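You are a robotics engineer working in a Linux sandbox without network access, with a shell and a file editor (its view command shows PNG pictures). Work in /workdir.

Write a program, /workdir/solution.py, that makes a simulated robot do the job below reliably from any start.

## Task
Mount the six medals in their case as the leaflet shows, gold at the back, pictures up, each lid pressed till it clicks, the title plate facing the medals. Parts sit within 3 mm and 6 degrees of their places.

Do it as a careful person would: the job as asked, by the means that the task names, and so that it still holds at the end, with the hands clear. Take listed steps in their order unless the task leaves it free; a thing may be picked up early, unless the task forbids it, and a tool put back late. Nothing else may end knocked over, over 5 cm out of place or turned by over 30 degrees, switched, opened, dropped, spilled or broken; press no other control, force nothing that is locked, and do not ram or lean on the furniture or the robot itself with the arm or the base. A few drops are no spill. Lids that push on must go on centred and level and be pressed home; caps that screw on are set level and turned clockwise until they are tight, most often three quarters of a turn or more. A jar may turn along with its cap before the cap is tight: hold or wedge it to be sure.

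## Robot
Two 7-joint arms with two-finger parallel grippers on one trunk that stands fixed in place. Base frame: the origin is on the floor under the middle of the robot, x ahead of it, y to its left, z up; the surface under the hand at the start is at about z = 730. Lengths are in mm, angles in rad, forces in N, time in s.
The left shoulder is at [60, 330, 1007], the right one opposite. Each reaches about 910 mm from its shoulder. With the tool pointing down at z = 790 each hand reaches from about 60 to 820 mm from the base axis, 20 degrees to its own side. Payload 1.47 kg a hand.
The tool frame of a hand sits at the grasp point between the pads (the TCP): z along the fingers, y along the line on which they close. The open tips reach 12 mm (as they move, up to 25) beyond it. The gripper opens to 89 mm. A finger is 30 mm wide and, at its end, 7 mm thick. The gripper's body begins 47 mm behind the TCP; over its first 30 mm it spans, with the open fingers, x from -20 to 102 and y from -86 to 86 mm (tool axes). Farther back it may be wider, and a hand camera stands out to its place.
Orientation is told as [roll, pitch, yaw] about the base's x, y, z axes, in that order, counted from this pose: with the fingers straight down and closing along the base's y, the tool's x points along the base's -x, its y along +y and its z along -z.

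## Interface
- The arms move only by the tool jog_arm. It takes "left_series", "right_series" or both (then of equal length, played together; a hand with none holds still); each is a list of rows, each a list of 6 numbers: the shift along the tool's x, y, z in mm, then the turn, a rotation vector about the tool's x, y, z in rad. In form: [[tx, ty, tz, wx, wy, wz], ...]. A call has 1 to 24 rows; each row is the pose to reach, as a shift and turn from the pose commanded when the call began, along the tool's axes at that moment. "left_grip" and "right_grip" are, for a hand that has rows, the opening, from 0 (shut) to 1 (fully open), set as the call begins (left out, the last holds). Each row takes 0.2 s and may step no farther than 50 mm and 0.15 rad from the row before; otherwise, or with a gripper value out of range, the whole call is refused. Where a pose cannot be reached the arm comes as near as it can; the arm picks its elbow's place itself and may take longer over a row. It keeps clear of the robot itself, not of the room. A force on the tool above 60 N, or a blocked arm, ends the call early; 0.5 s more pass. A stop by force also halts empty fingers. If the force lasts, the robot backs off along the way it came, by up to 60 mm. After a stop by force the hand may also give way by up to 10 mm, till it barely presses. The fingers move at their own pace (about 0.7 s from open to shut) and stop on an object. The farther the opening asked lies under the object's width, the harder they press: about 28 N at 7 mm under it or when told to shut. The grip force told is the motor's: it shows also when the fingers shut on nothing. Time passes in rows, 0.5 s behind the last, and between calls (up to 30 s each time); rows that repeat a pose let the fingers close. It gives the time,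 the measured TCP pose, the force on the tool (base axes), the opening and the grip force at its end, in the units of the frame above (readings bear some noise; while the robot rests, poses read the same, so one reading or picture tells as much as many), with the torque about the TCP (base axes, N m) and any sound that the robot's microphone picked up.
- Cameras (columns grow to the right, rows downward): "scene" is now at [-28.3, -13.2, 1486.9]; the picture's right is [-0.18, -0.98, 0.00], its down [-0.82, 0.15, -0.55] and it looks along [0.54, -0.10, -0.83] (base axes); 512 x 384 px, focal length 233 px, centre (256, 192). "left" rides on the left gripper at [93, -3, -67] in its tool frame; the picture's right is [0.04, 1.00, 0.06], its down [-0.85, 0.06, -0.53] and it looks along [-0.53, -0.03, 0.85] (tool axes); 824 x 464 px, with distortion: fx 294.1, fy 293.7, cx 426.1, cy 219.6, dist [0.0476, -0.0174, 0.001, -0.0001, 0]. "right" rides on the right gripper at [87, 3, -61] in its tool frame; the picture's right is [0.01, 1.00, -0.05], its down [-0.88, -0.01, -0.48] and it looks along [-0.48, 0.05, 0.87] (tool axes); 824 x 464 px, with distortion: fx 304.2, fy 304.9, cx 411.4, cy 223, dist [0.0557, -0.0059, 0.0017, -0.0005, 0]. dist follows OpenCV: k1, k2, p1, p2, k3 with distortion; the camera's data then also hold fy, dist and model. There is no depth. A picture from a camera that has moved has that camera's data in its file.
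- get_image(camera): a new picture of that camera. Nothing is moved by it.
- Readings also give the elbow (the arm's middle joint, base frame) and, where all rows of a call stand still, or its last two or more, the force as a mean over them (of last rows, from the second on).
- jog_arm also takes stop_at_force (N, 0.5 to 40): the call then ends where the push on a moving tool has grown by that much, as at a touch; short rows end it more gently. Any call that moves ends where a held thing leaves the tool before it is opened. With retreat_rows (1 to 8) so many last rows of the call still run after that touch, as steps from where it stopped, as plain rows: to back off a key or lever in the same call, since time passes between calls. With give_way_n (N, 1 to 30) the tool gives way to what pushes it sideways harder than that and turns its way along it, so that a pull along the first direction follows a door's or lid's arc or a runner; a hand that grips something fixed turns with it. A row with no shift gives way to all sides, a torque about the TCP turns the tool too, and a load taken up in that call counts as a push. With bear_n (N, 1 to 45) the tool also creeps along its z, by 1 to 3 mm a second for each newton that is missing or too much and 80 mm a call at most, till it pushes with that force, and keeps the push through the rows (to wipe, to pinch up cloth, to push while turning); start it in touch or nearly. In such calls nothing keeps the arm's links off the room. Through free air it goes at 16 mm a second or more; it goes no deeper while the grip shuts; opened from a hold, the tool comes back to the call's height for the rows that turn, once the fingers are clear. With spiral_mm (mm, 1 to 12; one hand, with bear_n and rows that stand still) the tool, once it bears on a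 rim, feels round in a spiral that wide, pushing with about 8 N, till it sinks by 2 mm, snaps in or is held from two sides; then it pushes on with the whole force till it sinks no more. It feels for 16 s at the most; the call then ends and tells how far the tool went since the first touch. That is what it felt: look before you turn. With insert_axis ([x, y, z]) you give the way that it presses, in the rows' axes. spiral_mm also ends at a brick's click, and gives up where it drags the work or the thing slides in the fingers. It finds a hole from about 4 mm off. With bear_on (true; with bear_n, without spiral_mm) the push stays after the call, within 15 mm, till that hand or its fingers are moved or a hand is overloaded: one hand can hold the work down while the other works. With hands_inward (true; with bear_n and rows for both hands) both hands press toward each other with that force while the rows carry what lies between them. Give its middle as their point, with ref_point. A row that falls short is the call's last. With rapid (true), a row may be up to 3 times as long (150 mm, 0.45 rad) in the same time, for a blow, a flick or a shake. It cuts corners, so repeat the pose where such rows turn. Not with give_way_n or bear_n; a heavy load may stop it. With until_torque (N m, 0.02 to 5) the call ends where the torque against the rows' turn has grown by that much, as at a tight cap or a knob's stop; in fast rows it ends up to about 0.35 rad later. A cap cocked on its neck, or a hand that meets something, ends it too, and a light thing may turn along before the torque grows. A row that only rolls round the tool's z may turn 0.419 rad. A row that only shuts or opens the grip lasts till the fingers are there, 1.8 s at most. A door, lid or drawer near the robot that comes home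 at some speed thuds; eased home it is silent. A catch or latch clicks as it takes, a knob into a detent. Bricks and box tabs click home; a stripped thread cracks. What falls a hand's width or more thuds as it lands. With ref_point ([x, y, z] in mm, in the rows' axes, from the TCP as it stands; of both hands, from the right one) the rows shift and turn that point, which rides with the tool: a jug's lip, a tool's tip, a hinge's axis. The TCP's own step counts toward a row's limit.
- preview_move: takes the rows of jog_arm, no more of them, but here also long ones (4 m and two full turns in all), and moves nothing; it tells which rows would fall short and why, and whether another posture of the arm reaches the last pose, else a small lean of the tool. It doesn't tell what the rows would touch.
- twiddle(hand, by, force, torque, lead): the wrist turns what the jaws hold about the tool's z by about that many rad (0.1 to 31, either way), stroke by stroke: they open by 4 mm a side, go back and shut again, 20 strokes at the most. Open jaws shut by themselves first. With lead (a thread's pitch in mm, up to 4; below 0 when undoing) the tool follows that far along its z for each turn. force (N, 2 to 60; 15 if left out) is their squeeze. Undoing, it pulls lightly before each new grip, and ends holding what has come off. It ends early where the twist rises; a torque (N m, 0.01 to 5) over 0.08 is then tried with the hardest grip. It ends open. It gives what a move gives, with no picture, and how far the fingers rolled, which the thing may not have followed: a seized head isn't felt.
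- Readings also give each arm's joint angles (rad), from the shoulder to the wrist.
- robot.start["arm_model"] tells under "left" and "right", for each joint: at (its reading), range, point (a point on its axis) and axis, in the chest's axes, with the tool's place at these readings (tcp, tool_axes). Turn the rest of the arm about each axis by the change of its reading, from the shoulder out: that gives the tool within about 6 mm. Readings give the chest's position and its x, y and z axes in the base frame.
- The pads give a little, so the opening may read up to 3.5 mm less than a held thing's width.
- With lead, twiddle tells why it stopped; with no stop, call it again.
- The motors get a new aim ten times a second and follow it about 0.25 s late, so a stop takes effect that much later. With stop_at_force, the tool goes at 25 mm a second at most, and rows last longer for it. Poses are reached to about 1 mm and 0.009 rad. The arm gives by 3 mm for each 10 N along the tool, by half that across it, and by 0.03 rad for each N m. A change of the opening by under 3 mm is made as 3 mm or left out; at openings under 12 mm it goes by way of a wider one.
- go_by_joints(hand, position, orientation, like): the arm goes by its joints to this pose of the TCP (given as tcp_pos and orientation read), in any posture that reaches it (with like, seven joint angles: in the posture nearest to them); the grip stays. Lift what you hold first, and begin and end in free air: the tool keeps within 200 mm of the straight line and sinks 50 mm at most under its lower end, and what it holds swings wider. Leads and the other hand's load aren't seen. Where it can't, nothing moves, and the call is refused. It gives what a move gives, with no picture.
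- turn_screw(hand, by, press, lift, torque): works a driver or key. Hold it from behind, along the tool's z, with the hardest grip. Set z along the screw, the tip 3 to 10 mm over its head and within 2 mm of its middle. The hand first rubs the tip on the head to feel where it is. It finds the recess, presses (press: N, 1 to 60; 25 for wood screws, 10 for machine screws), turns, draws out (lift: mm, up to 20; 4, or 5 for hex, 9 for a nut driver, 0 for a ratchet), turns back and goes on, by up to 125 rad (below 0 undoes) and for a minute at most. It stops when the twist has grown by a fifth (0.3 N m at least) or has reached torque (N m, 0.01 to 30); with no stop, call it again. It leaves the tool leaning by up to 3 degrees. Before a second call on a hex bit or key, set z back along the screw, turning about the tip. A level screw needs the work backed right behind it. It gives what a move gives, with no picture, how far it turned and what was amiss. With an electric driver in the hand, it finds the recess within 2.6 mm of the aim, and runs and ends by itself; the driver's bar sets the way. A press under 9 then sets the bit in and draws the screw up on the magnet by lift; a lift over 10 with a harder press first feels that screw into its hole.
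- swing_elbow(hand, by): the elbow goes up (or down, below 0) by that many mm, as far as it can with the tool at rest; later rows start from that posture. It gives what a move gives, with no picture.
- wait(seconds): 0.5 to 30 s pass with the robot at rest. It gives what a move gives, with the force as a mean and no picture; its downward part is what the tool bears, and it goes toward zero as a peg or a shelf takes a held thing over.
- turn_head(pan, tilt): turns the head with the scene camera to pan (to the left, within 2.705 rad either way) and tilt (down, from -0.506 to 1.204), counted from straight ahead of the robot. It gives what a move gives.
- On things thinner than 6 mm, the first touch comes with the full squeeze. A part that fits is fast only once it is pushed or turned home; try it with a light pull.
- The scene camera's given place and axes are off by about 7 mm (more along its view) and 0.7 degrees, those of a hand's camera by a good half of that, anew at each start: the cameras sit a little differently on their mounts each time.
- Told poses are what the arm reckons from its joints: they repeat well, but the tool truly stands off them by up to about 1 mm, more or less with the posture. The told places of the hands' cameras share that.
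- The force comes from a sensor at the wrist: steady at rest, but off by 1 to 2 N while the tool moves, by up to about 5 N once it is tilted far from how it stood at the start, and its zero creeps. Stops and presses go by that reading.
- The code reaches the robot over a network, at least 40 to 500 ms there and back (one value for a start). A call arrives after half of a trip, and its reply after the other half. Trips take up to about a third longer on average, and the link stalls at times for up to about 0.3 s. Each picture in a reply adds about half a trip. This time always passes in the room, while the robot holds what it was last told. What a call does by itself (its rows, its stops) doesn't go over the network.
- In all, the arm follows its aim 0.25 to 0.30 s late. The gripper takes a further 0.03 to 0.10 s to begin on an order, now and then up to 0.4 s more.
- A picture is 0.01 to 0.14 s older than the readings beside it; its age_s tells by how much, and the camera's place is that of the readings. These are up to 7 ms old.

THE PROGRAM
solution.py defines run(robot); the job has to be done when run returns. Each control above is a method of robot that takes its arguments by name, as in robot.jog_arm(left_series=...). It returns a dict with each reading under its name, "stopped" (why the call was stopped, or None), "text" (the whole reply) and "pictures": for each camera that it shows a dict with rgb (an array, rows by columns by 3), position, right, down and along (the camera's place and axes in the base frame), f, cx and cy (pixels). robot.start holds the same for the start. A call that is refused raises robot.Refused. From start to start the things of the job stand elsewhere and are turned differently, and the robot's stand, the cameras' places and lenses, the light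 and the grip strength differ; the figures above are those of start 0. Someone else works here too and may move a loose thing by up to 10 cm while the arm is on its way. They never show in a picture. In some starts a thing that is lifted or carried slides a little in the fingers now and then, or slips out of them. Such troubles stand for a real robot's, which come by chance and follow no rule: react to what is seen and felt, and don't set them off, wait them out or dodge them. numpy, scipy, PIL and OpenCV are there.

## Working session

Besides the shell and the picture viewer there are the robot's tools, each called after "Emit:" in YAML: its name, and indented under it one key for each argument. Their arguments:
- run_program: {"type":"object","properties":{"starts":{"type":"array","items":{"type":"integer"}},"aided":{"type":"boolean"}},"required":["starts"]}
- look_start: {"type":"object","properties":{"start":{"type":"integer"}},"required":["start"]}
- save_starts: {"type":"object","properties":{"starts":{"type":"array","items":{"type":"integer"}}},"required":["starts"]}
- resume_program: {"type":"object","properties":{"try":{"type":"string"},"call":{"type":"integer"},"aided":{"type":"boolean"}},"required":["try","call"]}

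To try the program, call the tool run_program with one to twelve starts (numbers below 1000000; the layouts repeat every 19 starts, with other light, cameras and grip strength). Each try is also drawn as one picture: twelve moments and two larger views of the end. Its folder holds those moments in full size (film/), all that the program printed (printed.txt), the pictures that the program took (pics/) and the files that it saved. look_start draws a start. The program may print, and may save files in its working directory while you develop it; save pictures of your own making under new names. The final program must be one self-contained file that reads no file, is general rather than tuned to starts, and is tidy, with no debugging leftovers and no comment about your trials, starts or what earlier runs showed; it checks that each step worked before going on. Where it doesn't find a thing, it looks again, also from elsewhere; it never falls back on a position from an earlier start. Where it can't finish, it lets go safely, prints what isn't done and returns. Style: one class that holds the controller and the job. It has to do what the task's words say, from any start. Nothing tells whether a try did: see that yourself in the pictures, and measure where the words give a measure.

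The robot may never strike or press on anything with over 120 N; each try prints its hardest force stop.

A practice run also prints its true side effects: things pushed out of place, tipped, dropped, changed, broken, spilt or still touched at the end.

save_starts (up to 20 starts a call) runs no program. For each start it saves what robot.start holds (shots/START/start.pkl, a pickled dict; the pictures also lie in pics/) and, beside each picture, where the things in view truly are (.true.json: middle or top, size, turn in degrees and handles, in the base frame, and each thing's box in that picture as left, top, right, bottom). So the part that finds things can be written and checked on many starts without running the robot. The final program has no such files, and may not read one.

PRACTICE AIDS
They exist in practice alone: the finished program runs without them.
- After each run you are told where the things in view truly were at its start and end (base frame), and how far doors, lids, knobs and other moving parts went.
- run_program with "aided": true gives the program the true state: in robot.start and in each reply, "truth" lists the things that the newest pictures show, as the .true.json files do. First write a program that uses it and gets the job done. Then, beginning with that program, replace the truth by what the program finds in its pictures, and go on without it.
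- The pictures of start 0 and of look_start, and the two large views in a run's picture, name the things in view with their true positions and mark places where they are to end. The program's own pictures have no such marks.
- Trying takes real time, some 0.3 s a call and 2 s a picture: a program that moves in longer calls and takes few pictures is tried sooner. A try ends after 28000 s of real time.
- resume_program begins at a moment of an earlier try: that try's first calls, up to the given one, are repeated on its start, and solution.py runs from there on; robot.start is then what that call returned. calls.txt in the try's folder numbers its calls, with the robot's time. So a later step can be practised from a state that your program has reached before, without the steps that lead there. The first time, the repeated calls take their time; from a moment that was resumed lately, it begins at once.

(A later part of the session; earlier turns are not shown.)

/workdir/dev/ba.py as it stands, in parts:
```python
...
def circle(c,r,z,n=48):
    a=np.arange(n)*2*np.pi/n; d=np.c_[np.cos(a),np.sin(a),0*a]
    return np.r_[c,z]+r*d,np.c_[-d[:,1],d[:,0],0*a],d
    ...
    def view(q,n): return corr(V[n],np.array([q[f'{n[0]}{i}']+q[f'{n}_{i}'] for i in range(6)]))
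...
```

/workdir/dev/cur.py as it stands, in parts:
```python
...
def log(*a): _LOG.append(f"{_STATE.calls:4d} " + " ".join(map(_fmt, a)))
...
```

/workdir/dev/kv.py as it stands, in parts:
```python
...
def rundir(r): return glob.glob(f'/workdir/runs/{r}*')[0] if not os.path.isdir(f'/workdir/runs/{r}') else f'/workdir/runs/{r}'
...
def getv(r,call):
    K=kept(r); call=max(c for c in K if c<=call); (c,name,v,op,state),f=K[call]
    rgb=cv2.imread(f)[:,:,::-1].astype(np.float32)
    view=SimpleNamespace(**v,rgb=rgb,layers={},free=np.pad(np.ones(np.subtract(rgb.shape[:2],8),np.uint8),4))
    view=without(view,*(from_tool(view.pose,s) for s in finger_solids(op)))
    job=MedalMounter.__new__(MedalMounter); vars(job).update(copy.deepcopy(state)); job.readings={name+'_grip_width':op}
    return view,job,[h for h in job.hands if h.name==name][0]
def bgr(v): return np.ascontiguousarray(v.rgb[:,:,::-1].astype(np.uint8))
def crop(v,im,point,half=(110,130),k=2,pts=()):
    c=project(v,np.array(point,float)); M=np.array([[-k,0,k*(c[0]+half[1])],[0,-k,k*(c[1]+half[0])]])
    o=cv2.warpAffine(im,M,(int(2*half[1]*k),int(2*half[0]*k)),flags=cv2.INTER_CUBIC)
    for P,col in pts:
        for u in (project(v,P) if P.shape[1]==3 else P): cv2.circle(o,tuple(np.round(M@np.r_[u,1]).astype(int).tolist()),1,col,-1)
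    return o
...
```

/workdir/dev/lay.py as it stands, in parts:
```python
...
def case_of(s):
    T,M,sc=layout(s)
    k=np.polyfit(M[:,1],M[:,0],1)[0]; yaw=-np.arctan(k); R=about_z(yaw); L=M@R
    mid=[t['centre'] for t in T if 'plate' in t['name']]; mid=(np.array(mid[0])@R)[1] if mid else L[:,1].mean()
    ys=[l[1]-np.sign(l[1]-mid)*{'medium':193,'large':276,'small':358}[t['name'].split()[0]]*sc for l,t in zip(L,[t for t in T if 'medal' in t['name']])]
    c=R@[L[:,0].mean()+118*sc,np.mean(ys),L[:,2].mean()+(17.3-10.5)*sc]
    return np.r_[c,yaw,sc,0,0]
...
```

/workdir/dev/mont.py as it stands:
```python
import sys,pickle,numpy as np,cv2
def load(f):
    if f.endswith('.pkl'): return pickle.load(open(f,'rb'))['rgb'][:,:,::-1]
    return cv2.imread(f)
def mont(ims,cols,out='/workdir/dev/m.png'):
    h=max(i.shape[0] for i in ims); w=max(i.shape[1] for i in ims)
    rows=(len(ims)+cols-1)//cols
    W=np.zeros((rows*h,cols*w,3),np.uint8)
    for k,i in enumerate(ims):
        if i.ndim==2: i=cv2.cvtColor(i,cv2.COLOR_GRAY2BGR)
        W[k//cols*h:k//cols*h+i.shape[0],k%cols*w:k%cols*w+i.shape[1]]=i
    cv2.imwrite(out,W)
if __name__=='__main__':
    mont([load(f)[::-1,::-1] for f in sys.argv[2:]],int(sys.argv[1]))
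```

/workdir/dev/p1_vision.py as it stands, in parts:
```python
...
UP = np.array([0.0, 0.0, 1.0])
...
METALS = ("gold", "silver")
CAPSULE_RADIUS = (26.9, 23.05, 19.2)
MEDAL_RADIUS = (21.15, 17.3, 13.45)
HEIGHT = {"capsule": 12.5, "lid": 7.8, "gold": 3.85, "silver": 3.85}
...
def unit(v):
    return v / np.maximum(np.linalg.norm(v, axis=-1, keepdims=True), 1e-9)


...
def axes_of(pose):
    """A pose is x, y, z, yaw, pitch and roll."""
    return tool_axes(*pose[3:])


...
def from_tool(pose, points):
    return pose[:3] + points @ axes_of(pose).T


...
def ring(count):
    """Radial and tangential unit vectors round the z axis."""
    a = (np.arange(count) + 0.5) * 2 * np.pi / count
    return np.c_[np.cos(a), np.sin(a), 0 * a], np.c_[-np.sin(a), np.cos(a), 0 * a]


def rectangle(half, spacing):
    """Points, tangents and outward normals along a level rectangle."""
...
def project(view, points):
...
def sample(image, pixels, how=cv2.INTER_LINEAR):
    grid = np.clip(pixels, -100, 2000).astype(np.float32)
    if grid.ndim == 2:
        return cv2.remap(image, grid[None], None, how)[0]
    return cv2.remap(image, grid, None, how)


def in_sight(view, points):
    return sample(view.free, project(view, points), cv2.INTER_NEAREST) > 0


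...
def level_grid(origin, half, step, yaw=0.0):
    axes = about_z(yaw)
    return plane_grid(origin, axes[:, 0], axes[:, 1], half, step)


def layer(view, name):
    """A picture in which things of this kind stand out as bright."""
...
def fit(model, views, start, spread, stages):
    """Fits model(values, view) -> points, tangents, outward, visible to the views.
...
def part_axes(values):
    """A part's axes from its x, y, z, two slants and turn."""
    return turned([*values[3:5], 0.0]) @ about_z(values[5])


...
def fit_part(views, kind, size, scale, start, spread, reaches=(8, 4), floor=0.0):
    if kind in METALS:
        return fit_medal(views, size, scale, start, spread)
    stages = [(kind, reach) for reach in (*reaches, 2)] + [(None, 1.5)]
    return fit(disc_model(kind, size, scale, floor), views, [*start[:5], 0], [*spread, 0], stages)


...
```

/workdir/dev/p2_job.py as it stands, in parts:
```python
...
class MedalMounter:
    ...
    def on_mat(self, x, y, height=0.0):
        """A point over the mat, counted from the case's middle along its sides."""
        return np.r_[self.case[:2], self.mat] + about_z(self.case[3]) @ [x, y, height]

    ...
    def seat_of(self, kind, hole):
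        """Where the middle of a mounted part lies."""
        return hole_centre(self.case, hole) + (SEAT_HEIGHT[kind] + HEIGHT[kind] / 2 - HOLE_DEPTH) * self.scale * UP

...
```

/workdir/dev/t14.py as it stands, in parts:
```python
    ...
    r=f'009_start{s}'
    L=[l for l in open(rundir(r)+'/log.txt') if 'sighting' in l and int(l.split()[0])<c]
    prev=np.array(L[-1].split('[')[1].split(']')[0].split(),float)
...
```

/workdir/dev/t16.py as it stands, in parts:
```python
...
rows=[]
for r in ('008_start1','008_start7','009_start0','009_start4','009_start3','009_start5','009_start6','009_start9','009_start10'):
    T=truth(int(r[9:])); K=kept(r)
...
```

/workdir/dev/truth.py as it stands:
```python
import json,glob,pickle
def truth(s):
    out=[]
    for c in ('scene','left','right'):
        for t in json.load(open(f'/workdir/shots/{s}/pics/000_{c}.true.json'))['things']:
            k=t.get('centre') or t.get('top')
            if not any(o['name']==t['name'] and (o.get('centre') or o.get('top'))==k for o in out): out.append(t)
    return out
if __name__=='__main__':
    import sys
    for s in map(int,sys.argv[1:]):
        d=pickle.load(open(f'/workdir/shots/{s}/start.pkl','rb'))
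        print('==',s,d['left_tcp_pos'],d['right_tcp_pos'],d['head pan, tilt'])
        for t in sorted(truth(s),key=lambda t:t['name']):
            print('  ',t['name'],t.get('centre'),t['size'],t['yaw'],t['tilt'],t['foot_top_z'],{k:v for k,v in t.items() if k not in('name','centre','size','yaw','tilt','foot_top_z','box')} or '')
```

```bash
cd /workdir/dev; cp p1_vision.py p1_v009.bak; cp p2_job.py p2_v009.bak
cat > t17.py <<'E'
from kv import *
import re
import cur
res={}
for r in ('008_start1','008_start7','009_start3','009_start5','009_start6','009_start9','009_start10'):
    seen=set()
    for l in open(rundir(r)+'/log.txt'):
        if ' held [' not in l: continue
        c=int(l.split()[0]); v,j,h=getv(r,c); H=h.held
        if abs(H.centre[1])>1e-6: continue
        ax=axes_of(v.pose); p=from_tool(v.pose,H.centre); k=H.part.kind
        a=fit_part([v],k,H.part.size,j.scale,[*p,0,0],[4,2,.05,.1,.03],(16,10,6,4))
        b=fit_part([v],k,H.part.size,j.scale,a.values,[8,2,8 if k not in METALS else 2,.1,.03],(4,3))
        d=(b.values[:3]-p)@ax
        res.setdefault((k if k not in METALS else 'medal',H.part.size),[]).append(f"{r[9:]}:{c} {d[2]:.1f}({b.values[4]:.2f},{a.score:.2f}>{b.score:.2f})".replace('0.','.'))
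for k in sorted(res): print(k,' '.join(res[k]))
E
python3 t17.py
```

```text
('capsule', 0) 1:92 -.1(-.00,.90>.90) 1:175 -.2(.00,.87>.87) 7:89 .2(-.00,.84>.84) 7:192 -.2(.00,.82>.83) 3:121 -.5(.01,.76>.78) 3:144 -.5(.00,.82>.83) 5:141 -.3(-.02,.86>.86) 5:184 -.8(-.06,.40>.54) 6:112 -.5(.00,.89>.90) 6:229 .7(.01,.79>.72) 9:70 -.2(-.00,.85>.86) 9:227 -.2(.01,.89>.89) 10:70 -.0(.00,.91>.91) 10:206 -1.0(.00,.74>.79)
('capsule', 1) 1:115 -.1(-.00,.88>.89) 1:134 -.0(-.01,.85>.86) 7:108 -1.8(-.01,.73>.84) 7:171 .0(-.00,.88>.88) 7:262 .3(.00,.77>.78) 3:72 -.0(.00,.87>.87) 3:167 -.1(-.00,.80>.80) 5:70 .2(-.01,.85>.85) 5:96 -.2(.00,.89>.89) 6:132 -.0(.00,.93>.93) 6:152 .8(.01,.84>.83) 9:160 -.4(-.00,.86>.88) 9:205 -.4(.00,.90>.91) 10:185 -.6(-.00,.79>.80) 10:269 -.6(.01,.77>.78)
('capsule', 2) 1:70 .4(.00,.87>.89) 1:198 -.0(.01,.82>.81) 7:70 .6(-.00,.76>.80) 7:215 .5(.01,.81>.83) 3:95 .1(.00,.88>.89) 3:190 -.1(.01,.79>.79) 5:119 -.4(.00,.86>.86) 5:161 -.3(-.00,.82>.82) 6:70 .3(-.00,.88>.87) 6:92 .2(-.00,.90>.91) 9:90 -.1(.01,.90>.90) 9:134 -.3(-.00,.93>.93) 10:94 -2.0(-.00,.75>.86) 10:165 -1.0(.00,.80>.82) 10:247 -.1(-.00,.88>.88)
('lid', 0) 1:402 -.4(.01,.93>.94) 1:462 -.3(-.00,.93>.95) 7:428 -.4(-.00,.94>.95) 7:520 -.2(-.00,.92>.92) 3:438 -.4(-.00,.95>.96) 3:483 -.2(.00,.93>.92) 5:465 -.3(-.00,.93>.93) 5:506 -.4(.00,.94>.94) 6:439 -.1(-.00,.94>.94) 6:481 -.3(-.01,.93>.94) 9:529 -1.3(-.00,.82>.94) 9:582 -1.0(.00,.86>.94) 10:483 -1.2(.01,.88>.95)
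('lid', 1) 1:493 -.6(.00,.88>.90) 1:520 -.2(.01,.93>.93) 7:459 -.5(.01,.90>.93) 7:547 -.6(-.00,.91>.94) 3:553 -.6(.00,.90>.93) 3:584 -.3(.00,.87>.87) 5:431 -.7(-.00,.89>.93) 5:590 -.3(-.00,.92>.92) 6:567 -.2(.00,.93>.93) 6:606 -.5(.00,.92>.95) 9:615 -.7(-.00,.92>.95) 10:575 -.8(.00,.91>.96)
('lid', 2) 1:368 -.6(-.00,.94>.96) 1:433 -.8(.01,.92>.96) 7:486 -.6(.00,.95>.96) 7:578 -.8(.01,.93>.95) 3:395 -.3(.00,.92>.92) 3:523 -.5(.00,.93>.94) 5:546 -.2(-.00,.94>.94) 5:620 -.2(-.00,.91>.91) 6:403 -.2(-.00,.95>.95) 6:525 -.6(.00,.95>.96) 9:487 -.9(.00,.93>.96) 10:526 -.9(.01,.91>.95)
('medal', 0) 1:247 1.2(-.00,.91>.91) 1:324 .1(.02,.82>.82) 7:331 .3(-.00,.82>.82) 7:406 -.5(.00,.90>.90) 3:231 1.5(-.01,.85>.86) 3:304 .5(-.00,.85>.85) 5:334 1.4(-.01,.82>.82) 5:386 1.0(-.01,.75>.75) 6:278 .5(-.01,.89>.89) 6:358 -.5(.01,.89>.89) 9:279 .3(.00,.81>.81) 9:443 1.4(-.02,.80>.81) 10:437 .5(.01,.86>.86)
('medal', 1) 1:228 .8(-.00,.85>.85) 1:300 1.2(-.01,.82>.83) 7:307 .8(-.00,.90>.90) 7:382 1.1(-.01,.90>.90) 3:278 1.5(-.02,.84>.85) 3:372 .8(-.01,.82>.82) 5:215 1.5(-.02,.74>.74) 5:360 .6(-.02,.73>.73) 6:256 .2(.00,.87>.87) 6:335 .3(-.00,.85>.85) 9:423 1.0(-.02,.83>.84) 10:412 .8(-.01,.89>.90)
('medal', 2) 1:271 .6(-.00,.87>.87) 1:345 1.1(-.01,.78>.78) 7:282 -1.1(-.00,.91>.90) 7:355 1.3(.00,.85>.85) 3:250 .8(.01,.77>.78) 3:346 .9(-.00,.84>.85) 5:260 -.5(.02,.71>.71) 5:408 .1(-.00,.76>.76) 6:306 .9(-.00,.88>.88) 6:382 1.0(-.01,.89>.89) 9:467 -.6(-.02,.68>.67) 10:464 -1.3(.02,.66>.66)
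```

```bash
cd /workdir/dev; cat > t18.py <<'E'
from kv import *
import re
def medal_model(size,scale,dr=0,bev=.4):
    r,h=MEDAL_RADIUS[size]+dr,3.85
    profile=(np.array([(0,0),(r-bev,0),(r,bev),(r,h-bev),(r-bev,h),(0,h)])-[0,h/2])*scale
    faces = unit(np.diff(profile, axis=0)[:, ::-1] * [1, -1]); radial, tangent = ring(64)
    points, before, after = (np.vstack([a * radial + b * UP for a, b in rows]) for rows in (profile[1:-1], faces[:-1], faces[1:]))
    tangents, outward = np.tile(tangent, (4, 1)), np.tile(radial,(4,1))
    def model(values, view):
        axes = part_axes(values); to_eye = (view.eye - values[:3]) @ axes - points
        first, second = (to_eye * before).sum(1) > 0, (to_eye * after).sum(1) > 0
        return points @ axes.T + values[:3], tangents @ axes.T, outward @ axes.T, first != second
    return model
ims=[];O=[]
for r in ('009_start3','009_start5','009_start6','009_start9','009_start10'):
    for l in open(rundir(r)+'/log.txt'):
        if 'TRUE' in l and 'medal' in l: tz=float(l.split(']')[0].split(',')[-1]); tt=l.split()[-1]
        if ' held [' not in l: continue
        c=int(l.split()[0]); v,j,h=getv(r,c); H=h.held; k=H.part.kind
        if abs(H.centre[1])>1e-6 or k not in METALS: continue
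        p=from_tool(v.pose,H.centre)
        b=fit_part([v],k,H.part.size,j.scale,[*p,0,0],[8,2,2,.03,.1])
        v.layers['light']=cv2.GaussianBlur(layer(v,'light'),(0,0),MEDAL_RADIUS[H.part.size]*.045)
        b2=fit_part([v],k,H.part.size,j.scale,[*p,0,0],[8,2,2,.03,.1])
        m=medal_model(H.part.size,j.scale); e=fit(m,[v],b2.values,[8,2,8,.03,.1,0],[(None,3),(None,2),(None,1.5)])
        O.append([tz-p[2],b.values[2]-p[2],b2.values[2]-p[2],e.values[2]-p[2]])
        print(r[9:],c,k[0],H.part.size,np.round(O[-1],1),'%.2f %.2f %.2f'%(b.score,b2.score,e.score),'tilt',tt,'%.2f %.2f'%(b2.values[4],e.values[4]))
        P,_,_,vis=m(e.values,v); ims.append(crop(v,bgr(v),p,(45,62),3,[(P[vis],(0,0,255))]))
O=np.array(O); print((O-O[:,:1]).mean(0),(O-O[:,:1]).std(0)); mont(ims[::3],4)
E
python3 t18.py
```

```text
3 231 g 0 [ 0.5 -1.4 -1.5 -0.3] 0.86 0.87 0.83 tilt 0 -0.02 0.00
3 250 g 2 [ 0.4 -0.7 -0.3 -1.2] 0.78 0.77 0.96 tilt 0 0.01 0.01
3 278 g 1 [ 0.2 -1.7 -2.1 -0.7] 0.85 0.83 0.83 tilt 1 -0.03 0.05
3 304 s 0 [ 0.7 -0.5 -1.2 -0.9] 0.85 0.83 0.89 tilt 0 -0.01 0.04
3 346 s 2 [ 0.2 -0.9 -1.  -0.4] 0.85 0.82 0.98 tilt 0 -0.00 0.00
3 372 s 1 [ 0.4 -1.4 -0.9 -0.2] 0.82 0.81 0.86 tilt 0 -0.01 -0.01
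5 215 g 1 [ 0.2 -1.4 -1.3  0. ] 0.74 0.71 0.87 tilt 1 -0.02 -0.01
5 260 g 2 [-0.4  0.3  0.3  0.1] 0.71 0.68 0.93 tilt 0 0.03 0.02
5 334 g 0 [-0.4 -1.4 -1.6 -2. ] 0.82 0.80 0.73 tilt 0 -0.01 -0.02
5 360 s 1 [ 1.1 -1.1 -1.5 -0.3] 0.73 0.71 0.86 tilt 1 -0.03 -0.01
5 386 s 0 [ 1.3 -1.1 -0.8 -0. ] 0.75 0.74 0.83 tilt 0 -0.00 0.00
5 408 s 2 [ 1.2 -0.2 -0.4 -0.1] 0.76 0.76 0.97 tilt 0 -0.01 0.00
6 256 g 1 [ 0.1 -0.4 -1.6 -2.8] 0.87 0.87 0.88 tilt 0 -0.02 0.03
6 278 g 0 [ 0.2 -0.4 -0.8 -0.7] 0.89 0.90 0.88 tilt 1 -0.01 -0.01
6 306 g 2 [ 0.3 -1.6 -1.8 -0.7] 0.88 0.88 0.99 tilt 0 -0.01 -0.00
6 335 s 1 [-1.3 -0.7 -1.5 -0.4] 0.85 0.85 0.95 tilt 0 -0.02 0.01
6 358 s 0 [-1.6  0.5 -0.6  0.3] 0.89 0.91 0.85 tilt 0 -0.00 -0.00
6 382 s 2 [-1.6 -0.9 -1.3 -0.1] 0.90 0.90 0.98 tilt 0 -0.01 0.00
9 279 g 0 [-0.3  0.6  0.   0.5] 0.81 0.82 0.83 tilt 0 0.01 0.01
9 423 s 1 [ 0.1 -1.3 -1.5 -2.3] 0.84 0.82 0.81 tilt 1 -0.02 0.04
9 443 s 0 [ 0.   1.3  0.2 -0.7] 0.85 0.87 0.83 tilt 1 -0.00 0.02
9 467 s 2 [-0.4  0.  -0.1 -0.3] 0.68 0.64 0.93 tilt 1 -0.02 -0.01
10 412 s 1 [ 0.  -0.8 -1.1 -2.2] 0.90 0.87 0.74 tilt 1 -0.01 0.03
10 437 s 0 [ 2.5 -0.4 -1.2 -1.4] 0.86 0.85 0.87 tilt 1 0.00 0.03
10 464 s 2 [ 0.4  0.9  0.8 -0.4] 0.66 0.63 0.87 tilt 0 0.02 0.08
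[ 0.    -0.744 -1.065 -0.835] [0.    1.274 1.149 1.305]
```

View /workdir/dev/m.png

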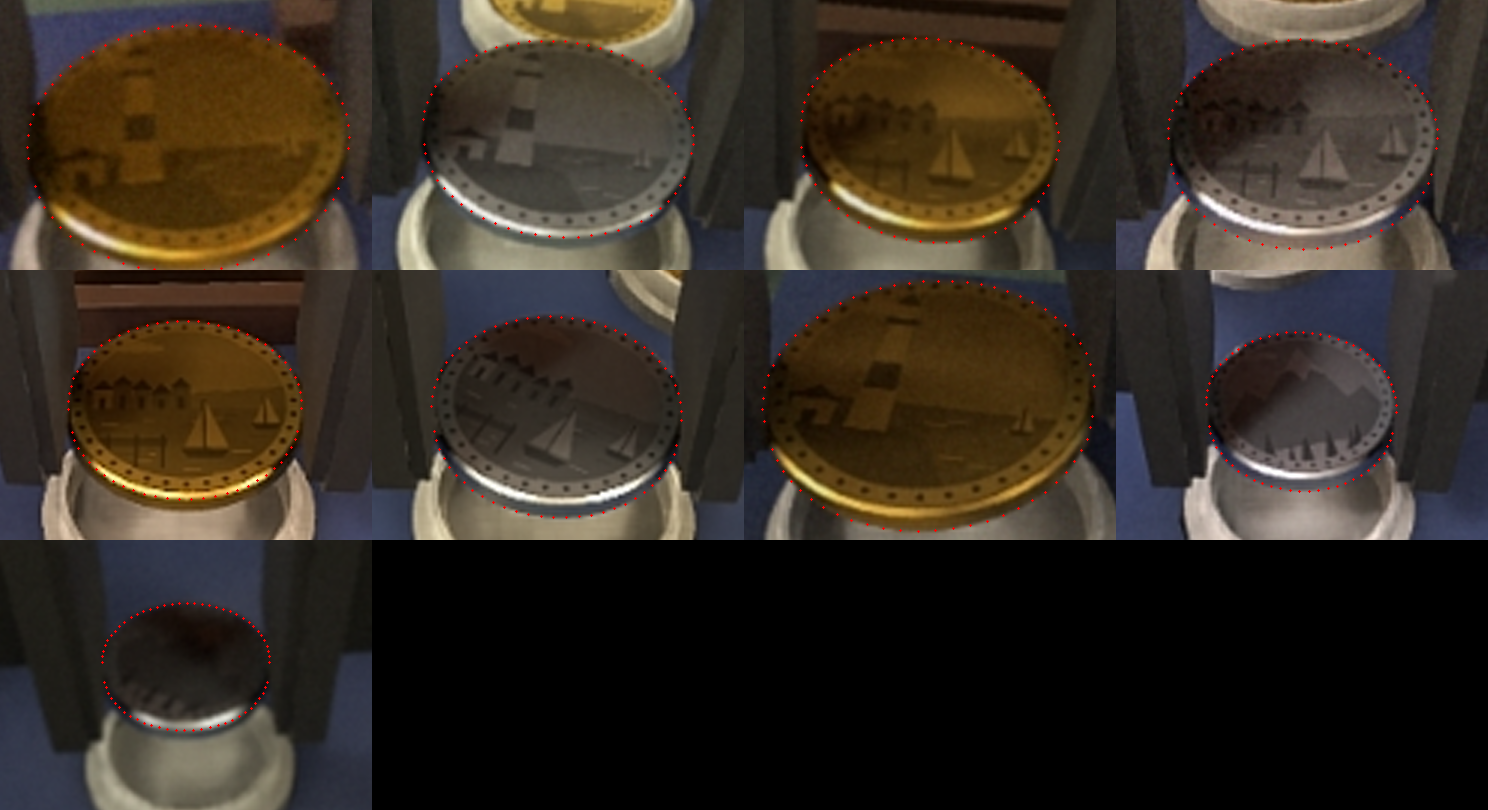

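```bash
cd /workdir/dev; cat > t19.py <<'E'
from kv import *
import re
tone=lambda v,P:np.log(np.median(sample(v.rgb,project(v,P))[in_sight(v,P)])+4)
R={}
for r in ('008_start1','008_start7','009_start3','009_start5','009_start6','009_start9','009_start10'):
    for l in open(rundir(r)+'/log.txt'):
        w=l.split()
        if len(w)<3: continue
        if ' held [' in l:
            v,j,h=getv(r,int(w[0])); k,s,p=h.held.part.kind,h.held.part.size,from_tool(v.pose,h.held.centre); t='held'
        elif w[1]=='seated?':
            v,j,h=getv(r,int(w[0])); k=w[2]; hole=(w[3][1:],int(w[4][0])); s=hole[1]; p=j.seat_of(k,hole); t='seat'
        elif w[1]=='inspect' and 'kind=' in l:
            v,j,h=getv(r,int(w[0])); k,s=re.findall(r'kind=(\w+) size=(\d)',l)[0]; s=int(s); p=np.array(l.split('centre=[')[1].split(']')[0].split(),float); t='insp'
        else: continue
        if k in METALS: continue
        rad=CAPSULE_RADIUS[s]*j.scale; top=p+UP*HEIGHT[k]/2*j.scale
        a=tone(v,top+(rad-3.3)*ring(40)[0])
        R.setdefault((k,t),[]).append((a-np.log(np.median(v.rgb[v.free>0][::17])+4),a-tone(v,top+(rad+12)*ring(40)[0]),a))
for k in sorted(R): print(k,len(R[k]),np.min(R[k],0),np.max(R[k],0))
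v,j,h=getv('009_start6',630); v0,j0,_=getv('009_start6',60); ims=[]
for c in (628,630):
    v,_,_=getv('009_start6',c); g=level_grid(j0.on_mat(-130*j0.scale,0,8.6*j0.scale),(60*j0.scale,400*j0.scale),.5*j0.scale,j0.case[3]); im=sample(bgr(v),project(v,g))
    for y in (193,276,358):
        for k in(1,-1): cv2.circle(im,(int(800-2*k*y),int(120-2*(130-118))),18,(0,255,255),1)
    cv2.rectangle(im,(800-66,120+2*(143-130)),(800+66,120+2*(157-130)),(0,255,255),1); ims.append(im)
mont(ims,1)
E
python3 t19.py
```

```text
('capsule', 'held') 54 [-0.059  0.157  4.084] [0.657 1.181 5.09 ]
('capsule', 'insp') 49 [0.359 0.618 4.582] [0.919 1.06  5.419]
('capsule', 'seat') 42 [0.498 0.531 4.699] [0.921 1.021 5.397]
('lid', 'held') 37 [-1.285 -1.852  2.978] [-0.813 -0.714  3.774]
('lid', 'insp') 58 [-1.175 -0.988  3.133] [-0.287 -0.251  4.179]
('lid', 'seat') 74 [-1.109 -1.005  3.176] [-0.32  -0.097  4.191]
```

View /workdir/dev/m.png

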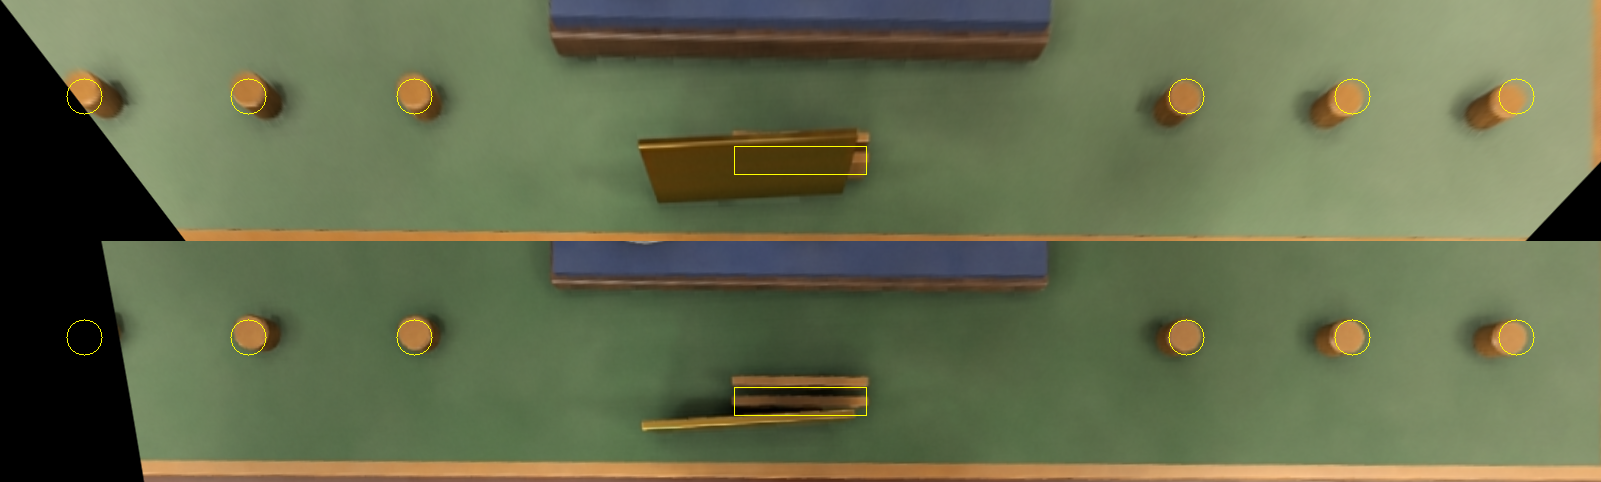

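```bash
cd /workdir/dev && wc -l p1_vision.py p2_job.py p9_debug.py && sed -n 1,380p p1_vision.py
```

```text
  661 p1_vision.py
  662 p2_job.py
   47 p9_debug.py
 1370 total
"""Mounts six medals in their case: capsules, gold, silver, lids, title plate.

Lengths are in mm and angles in rad. The set's measures are given for scale 1;
the scale itself, all heights and the cameras' errors are measured in each run.
"""
from itertools import product
from types import SimpleNamespace

import cv2
import numpy as np
from scipy.ndimage import gaussian_filter1d, maximum_filter
from scipy.optimize import least_squares
from scipy.spatial.transform import Rotation

# The robot.
SIDE = {"left": 1, "right": -1}
FINGERS_DOWN = np.diag([-1.0, 1.0, -1.0])
UP = np.array([0.0, 0.0, 1.0])
FULL_OPENING = 88.8
FINGER_HALF_WIDTH = 15.5
SHOULDER = np.array([60.0, 330.0, 1007.0])
TOOL_LENGTH = 247.0
WRIST_OFFSET = 76.0
ARM_REACH = 638.0
WRIST_RANGE = (0.3, 5.6)
ELBOW_UP = [-1.93, 0.88, 2.18, 2.22, -0.68, 1.54, -2.34]

# The case. Its frame lies in the middle of its top, x toward the slot.
CASE_HALF = np.array([90.0, 120.0])
CASE_HEIGHT = 17.3
HOLE_DEPTH = 4.8
HOLE_X = {"gold": 25.15, "silver": -48.35}
HOLE_Y = (75.4, -3.93, -77.44)
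HOLE_RADIUS = (27.21, 23.37, 19.54)
SLOT = np.array([76.43, 0.0, 10.45])
BLOCK_HALF = np.array([8.6, 55.5])

# The parts; sizes are counted from large to small.
SIZES = ("large", "medium", "small")
METALS = ("gold", "silver")
CAPSULE_RADIUS = (26.9, 23.05, 19.2)
MEDAL_RADIUS = (21.15, 17.3, 13.45)
HEIGHT = {"capsule": 12.5, "lid": 7.8, "gold": 3.85, "silver": 3.85}
SHOULDER_HEIGHT = 7.7
SEAT_HEIGHT = {"capsule": 0.0, "lid": 7.7, "gold": 6.6, "silver": 6.6}
PEDESTAL_HEIGHT = 8.6
PLATE_HALF = np.array([1.92, 48.1, 17.3])
MAT_THICKNESS = 12.0
HOLES = tuple(product(METALS, range(3)))

# How far a held part stands out below the finger tips.
PROTRUSION = {"capsule": 3.0, "lid": 1.5, "gold": 0.3, "silver": 0.3, "plate": 18.0}

# The medals' pictures, upright: lighthouse, harbour and mountains.
TONES = "#*+-:."
PICTURES = """\
           :-:--:                        ::::::                        ::::::
        **-:::-::---                  ::::::::::::                  ::::::::::::
      ..::::::::::::--              ....::::::::::::              ...::--:.:::::::
     :....:::::::::::--            ......::::::::::::            .....:::...:::::::
    -::*++*-::::::::::::          ::::::::::::::::::::          :::::::::...::::::::
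   --::----::::::::::::::        ::::::::::::::::::::::        :::::::::.....::::::::
  ::--::..::::::::::::::::      ::::::::::::::::::::::::      :-::::::::......::::::::
  ::::::..::::::::::::::-:      ::::::::::::::::::::::::      :::::::::--:..-:::::::::
 :::::::..:::::::::::---:::    :::::::::::::::::::::::::.    :::::::::-++-.:++-::::::::
 :::::::..::::::::------:::    :::*-:-:::::-::::::::::::.    ::::::::-++++--+++-:::::::
 :::::::..:::::::::----::::    +++#*-*-:-:+#-::::::::::..    ::::::::-++++++++++-::::::
:::::::----:::::::::::::::::  -**+++*#*+#+**+:::::::::::::  :::--:::-+++++++++++-:::::::
:::::::+##*:::::::::::::::::  -.:-++-++*#*+++-------------  :::++-::+++++++++++++-::---:
:::::::*##*:::::::::::::::::  :::-*++*++*++*+----------+--  ::-+++--++++++++++++++:-++-:
:::::::*##*:::::::::::::::::  :+:-*++#++#++#+-+---------:-  :-++++++++++++++++++++-++++-
:::::::-+++:::::::::::::::::  -+--*++*++*++*+++-++++---::-  :-++++++++++++++++++++++++++
:-*+:::....:::::::::::::-:::  ++++++++++++++++-:++++++-:.+  -+++++++++++++++++++++++++++
 ###*--...:-++++++++++++--+    +++++++-++++++-:.-+++++::.    ++++++++++++++++++++++++++
 ::::++...:+******+*****-:+    +--+++++++++++::.:+++++-+-    ++++++++++++++++++++++++++
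 .-:.++....+***++++****+***    ++++++++++++++::.:+++++*##    ++++++++++++++++++++++++++
  #+.**....+****+*********      ++++++++++++-:-..-++++++      ++++++++++++++++++++++++
  #+-**----*#*************      ********#*++-:-..:++++++      ++++++++++++++++++++**++
   #*###########*********        #**###*#*++::-..:+++++        +++*++++++++++**++***+
    ####*#######**++****          ++**++**+***#*+++-++          ++#*+++++*+++#*++*#*
     **##########++++++            +**++*++*#####*+++            +#*++++**+--#+--##
      ##*########***+*              *+++*+++*+**++++              #+---:+*:::#-.-#
        **########**                  ++*+++++++++                  .:+:+#:.:#+.
           ######                        ++++++                        :+#-.:
"""


# ---------------------------------------------------------------- geometry

def unit(v):
    return v / np.maximum(np.linalg.norm(v, axis=-1, keepdims=True), 1e-9)


def wrapped(angle):
    return (angle + np.pi) % (2 * np.pi) - np.pi


def turned(vector):
    return cv2.Rodrigues(np.array(vector, float))[0]


def about_z(angle):
    return turned([0.0, 0.0, angle])


def tool_axes(yaw, pitch=0.0, roll=0.0):
    return about_z(yaw) @ turned([0.0, pitch, 0.0]) @ turned([roll, 0.0, 0.0]) @ FINGERS_DOWN


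def tool_angles(axes):
    return Rotation.from_matrix(axes @ FINGERS_DOWN).as_euler("xyz")[::-1]


def tip_length(opening):
    """How far the finger tips reach beyond the TCP; they swing on links."""
    return np.sqrt(55.0 ** 2 - (opening / 2 - 9.2) ** 2) - 29.7


def axes_of(pose):
    """A pose is x, y, z, yaw, pitch and roll."""
    return tool_axes(*pose[3:])


def shifted(pose, shift):
    return np.r_[pose[:3] + shift, pose[3:]]


def lifted(pose, height):
    return shifted(pose, height * UP)


def from_tool(pose, points):
    return pose[:3] + points @ axes_of(pose).T


def pose_for(point, offset, *angles):
    """The pose that brings `offset`, given in the tool's frame, to `point`."""
    return np.r_[point - tool_axes(*angles) @ offset, angles, 0.0, 0.0][:6]


def tip_height(pose, opening):
    """The height of the fingers' lowest corner."""
    return pose[2] - tip_length(opening) * np.cos(pose[4]) - FINGER_HALF_WIDTH * abs(np.sin(pose[4]))


def hold_point(opening, pitch, protrusion):
    """Where a level part's underside lies in a hand that leans by `pitch`."""
    along = np.clip(-100 * pitch, -9.0, 9.0)
    drop = protrusion + (FINGER_HALF_WIDTH - abs(along)) * abs(np.sin(pitch))
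    return np.array([along, 0.0, tip_length(opening)]) - drop * UP @ tool_axes(0.0, pitch)


def bearing(hand, point):
    return np.arctan2(point[1] - hand.shoulder[1], point[0] - hand.shoulder[0])


def wrist_turn(hand, pose):
    """How far the last joint stands from the end of its travel."""
    return hand.side * (pose[3] - bearing(hand, pose))


def unwound(hand, pose):
    """The same pose with the yaw that the last joint can get to."""
    turns = np.floor((wrist_turn(hand, pose) + 0.4) / (2 * np.pi))
    return pose - [0, 0, 0, hand.side * 2 * np.pi * turns, 0, 0]


def overreach(hand, pose):
    """By how much the wrist would lie too far from the shoulder."""
    along = axes_of(pose)[:, 2]
    to_shoulder = hand.shoulder - pose[:3] + TOOL_LENGTH * along
    axial = to_shoulder @ along
    return np.hypot(np.linalg.norm(to_shoulder - axial * along) - WRIST_OFFSET, axial) - ARM_REACH


def reaches(hand, pose):
    return (WRIST_RANGE[0] <= wrist_turn(hand, pose) <= WRIST_RANGE[1]
            and max(overreach(hand, pose), overreach(hand, lifted(pose, 40))) <= 0)


def drawn_in(hand, pose):
    """The pose, moved toward the shoulder till it is in reach."""
    inward = unit((hand.shoulder - pose[:3]) * [1, 1, 0])
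    for _ in range(4):
        pose = shifted(pose, inward * max(overreach(hand, pose), 0))
    return pose


def box(low, high):
    return np.array(list(product(*zip(low, high))), float)


def ring(count):
    """Radial and tangential unit vectors round the z axis."""
    a = (np.arange(count) + 0.5) * 2 * np.pi / count
    return np.c_[np.cos(a), np.sin(a), 0 * a], np.c_[-np.sin(a), np.cos(a), 0 * a]


def rectangle(half, spacing):
    """Points, tangents and outward normals along a level rectangle."""
    rows = []
    for out in np.array([[1.0, 0, 0], [0, 1.0, 0], [-1.0, 0, 0], [0, -1.0, 0]]):
        along = np.cross(UP, out)
        depth, length = abs(out[:2]) @ half, abs(along[:2]) @ half
        for t in np.linspace(1.5 - length, length - 1.5, max(3, int(2 * length / spacing))):
            rows.append((out * depth + along * t, along, out))
    return tuple(np.array(rows).transpose(1, 0, 2))


# ----------------------------------------------------------------- cameras

def make_view(picture):
    u, _, vt = np.linalg.svd([picture["right"], picture["down"], picture["along"]])
    rgb = np.asarray(picture["rgb"], np.float32)
    return SimpleNamespace(
        rgb=rgb, eye=np.array(picture["position"], float), axes=u @ vt,
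        focal=np.array([picture["f"], picture.get("fy", picture["f"])]),
        centre=np.array([picture["cx"], picture["cy"]]),
        dist=np.array(picture.get("dist", np.zeros(5)), float),
        free=np.pad(np.ones(np.subtract(rgb.shape[:2], 8), np.uint8), 4), layers={})


def corrected(view, error):
    """The view with its camera shifted and turned along its own axes."""
    return SimpleNamespace(**{**vars(view), "eye": view.eye + error[:3] @ view.axes,
                              "axes": turned(error[3:6]).T @ view.axes})


def project(view, points):
    q = (points - view.eye) @ view.axes.T
    x, y = (q[..., i] / np.maximum(q[..., 2], 1.0) for i in (0, 1))
    k1, k2, p1, p2, k3 = view.dist
    r = x * x + y * y
    near = np.minimum(r, 3.6)
    gain, fade = 1 + near * (k1 + near * (k2 + near * k3)), near / np.maximum(r, 1e-9)
    bent = [x * gain + fade * (2 * p1 * x * y + p2 * (r + 2 * x * x)),
            y * gain + fade * (2 * p2 * x * y + p1 * (r + 2 * y * y))]
    return np.stack(bent, -1) * view.focal + view.centre


def sample(image, pixels, how=cv2.INTER_LINEAR):
    grid = np.clip(pixels, -100, 2000).astype(np.float32)
    if grid.ndim == 2:
        return cv2.remap(image, grid[None], None, how)[0]
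    return cv2.remap(image, grid, None, how)


def in_sight(view, points):
    return sample(view.free, project(view, points), cv2.INTER_NEAREST) > 0


def without(view, *solids):
    """The view with all that these convex solids cover masked out."""
    free = view.free.copy()
    for corners in solids:
        hull = cv2.convexHull(np.round(project(view, corners)).astype(np.int32))
        cv2.fillConvexPoly(free, hull, 0)
        cv2.polylines(free, [hull], True, 0, 5)
    return SimpleNamespace(**{**vars(view), "free": free})


def finger_solids(opening):
    """Boxes round the pads, their backs and their links, in the tool's frame."""
    y, tip = opening / 2, tip_length(opening)
    links = np.r_[box((-17, y + 1, tip - 45), (17, y + 22, tip - 38)),
                  box((-17, 8, -50), (17, 75, -49))]
    finger = [box((-16, y, tip - 45), (16, y + 7.5, tip)),
              box((-10, y, tip - 45), (10, y + 15, tip - 1)), links]
    return [corners * [1, side, 1] for corners in finger for side in (1, -1)]


def plane_grid(origin, rows, columns, half, step):
    """Points of a plane as a picture: `rows` points up in it, `columns` to its left."""
    a, b = (np.arange(int(h / step), -int(h / step) - 1, -1) * step for h in half)
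    return origin + a[:, None, None] * rows + b[None, :, None] * columns


def level_grid(origin, half, step, yaw=0.0):
    axes = about_z(yaw)
    return plane_grid(origin, axes[:, 0], axes[:, 1], half, step)


def layer(view, name):
    """A picture in which things of this kind stand out as bright."""
    if name not in view.layers:
        r, g, b = cv2.split(view.rgb)
        recipes = {
            "case": lambda: 100 * np.log((b + 12) / (np.maximum(r, g) + 12)),
            "mat": lambda: 100 * np.log((g + 12) / (0.6 * r + 0.4 * b + 12)),
            "capsule": lambda: 90 * np.log(np.minimum(np.minimum(r, 1.3 * g), 1.7 * b) + 30),
            "lid": lambda: -60 * np.log(np.maximum(np.maximum(r, g), b) + 25),
            "plate": lambda: 100 * np.log((r + 6) / (0.5 * (g + b) + 6)),
            "light": lambda: np.log((r + g) / 2 + 8)}
        view.layers[name] = recipes[name]()
    return view.layers[name]


# ------------------------------------------------------- fitting to edges

def find_edges(view, name, points, tangents, outward, reach):
    """Looks for edges within `reach` pixels of a model's points.

    With a layer's name it takes those where the layer falls off outward,
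    without one any change of colour.
    """
    pixels = project(view, points)
    along = unit(project(view, points + 0.1 * tangents) - pixels)
    normal = np.c_[along[:, 1], -along[:, 0]]
    normal[((project(view, points + 0.1 * outward) - pixels) * normal).sum(1) < 0] *= -1
    steps = np.arange(-reach - 2.5, reach + 2.6, 0.5)
    lines = pixels[:, None] + steps[:, None] * normal[:, None]
    image = layer(view, name) if name else view.rgb
    profile = sum(sample(image, lines + k * along[:, None], cv2.INTER_CUBIC) for k in (-1, 0, 1))
    slope = gaussian_filter1d(profile, 1.3 + reach / 10, axis=1, order=1) * 2 / 3
    slope = -slope if name else np.linalg.norm(slope, axis=2)
    peaks = (slope >= np.roll(slope, 1, 1)) & (slope > np.roll(slope, -1, 1)) & (abs(steps) <= reach)
    best = (peaks * slope * np.exp(-0.5 * (steps / reach) ** 2)).argmax(1).clip(1, len(steps) - 2)
    rows = np.arange(len(points))
    a, b, c = (slope[rows, best + k] for k in (-1, 0, 1))
    offset = steps[best] + np.clip(0.25 * (a - c) / np.minimum(a - 2 * b + c, -1e-6), -0.5, 0.5)
    found = pixels + offset[:, None] * normal
    free = sample(view.free, pixels, cv2.INTER_NEAREST) > 0
    return SimpleNamespace(pixels=found, normal=normal, offset=offset, free=free,
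                           good=free & peaks[rows, best] & (b > 1.8))


def edge_errors(view, points, edges):
    good = edges.good
    return ((project(view, points[good]) - edges.pixels[good]) * edges.normal[good]).sum(1)


def fit(model, views, start, spread, stages):
    """Fits model(values, view) -> points, tangents, outward, visible to the views.

    `spread` tells how far each value may stray from `start` (0 holds it) and
    `stages` lists the layers and search widths. The result's `score` is the
    share of the visible outline that lies on an edge.
    """
    start, spread = np.array(start, float), np.array(spread, float)
    values, loose = start.copy(), np.flatnonzero(spread)

    def observe(name, reach):
        found = []
        for view in views:
            *outline, visible = model(values, view)
            edges = find_edges(view, name, *outline, reach)
            edges.good &= visible
            edges.free &= visible
            found.append(edges)
        return found

    def errors(at):
        return np.concatenate([edge_errors(v, model(at, v)[0], e) for v, e in zip(views, seen)])

    for name, reach in stages:
        seen = observe(name, reach)
        base = errors(values)
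        nudges = np.diag(spread * 1e-3)[loose]
        slopes = np.array([errors(values + nudge) - base for nudge in nudges]).T * 1e3
        strayed, step = (values - start)[loose] / spread[loose], np.zeros(len(loose))
        for width in reach * np.array([1.0, 0.6, 0.4, 0.25, 0.25]):
            weighted = slopes.T / (1 + ((base + slopes @ step) / width) ** 2) ** 2
            step = -np.linalg.solve(weighted @ slopes + np.eye(len(loose)), weighted @ base + strayed)
        values[loose] += step * spread[loose]
    seen = observe(stages[-1][0], 2.5)
    hits = sum(np.exp(-0.5 * (e.offset[e.good] / 0.8) ** 2).sum() for e in seen)
    count = sum(e.free.sum() for e in seen)
    return SimpleNamespace(values=values, score=hits / max(count, 12), edges=seen)


# ---------------------------------------------------------------- the case

def case_frame(values):
    """Origin and scaled axes from x, y, z, yaw, scale and two slants."""
    return values[:3], turned([*values[5:7], 0.0]) @ about_z(values[3]) * values[4]


def case_model(filled=()):
    """The edges of the case's blue top; `filled` names holes that hold a capsule."""
    radial, tangent = ring(48)
```

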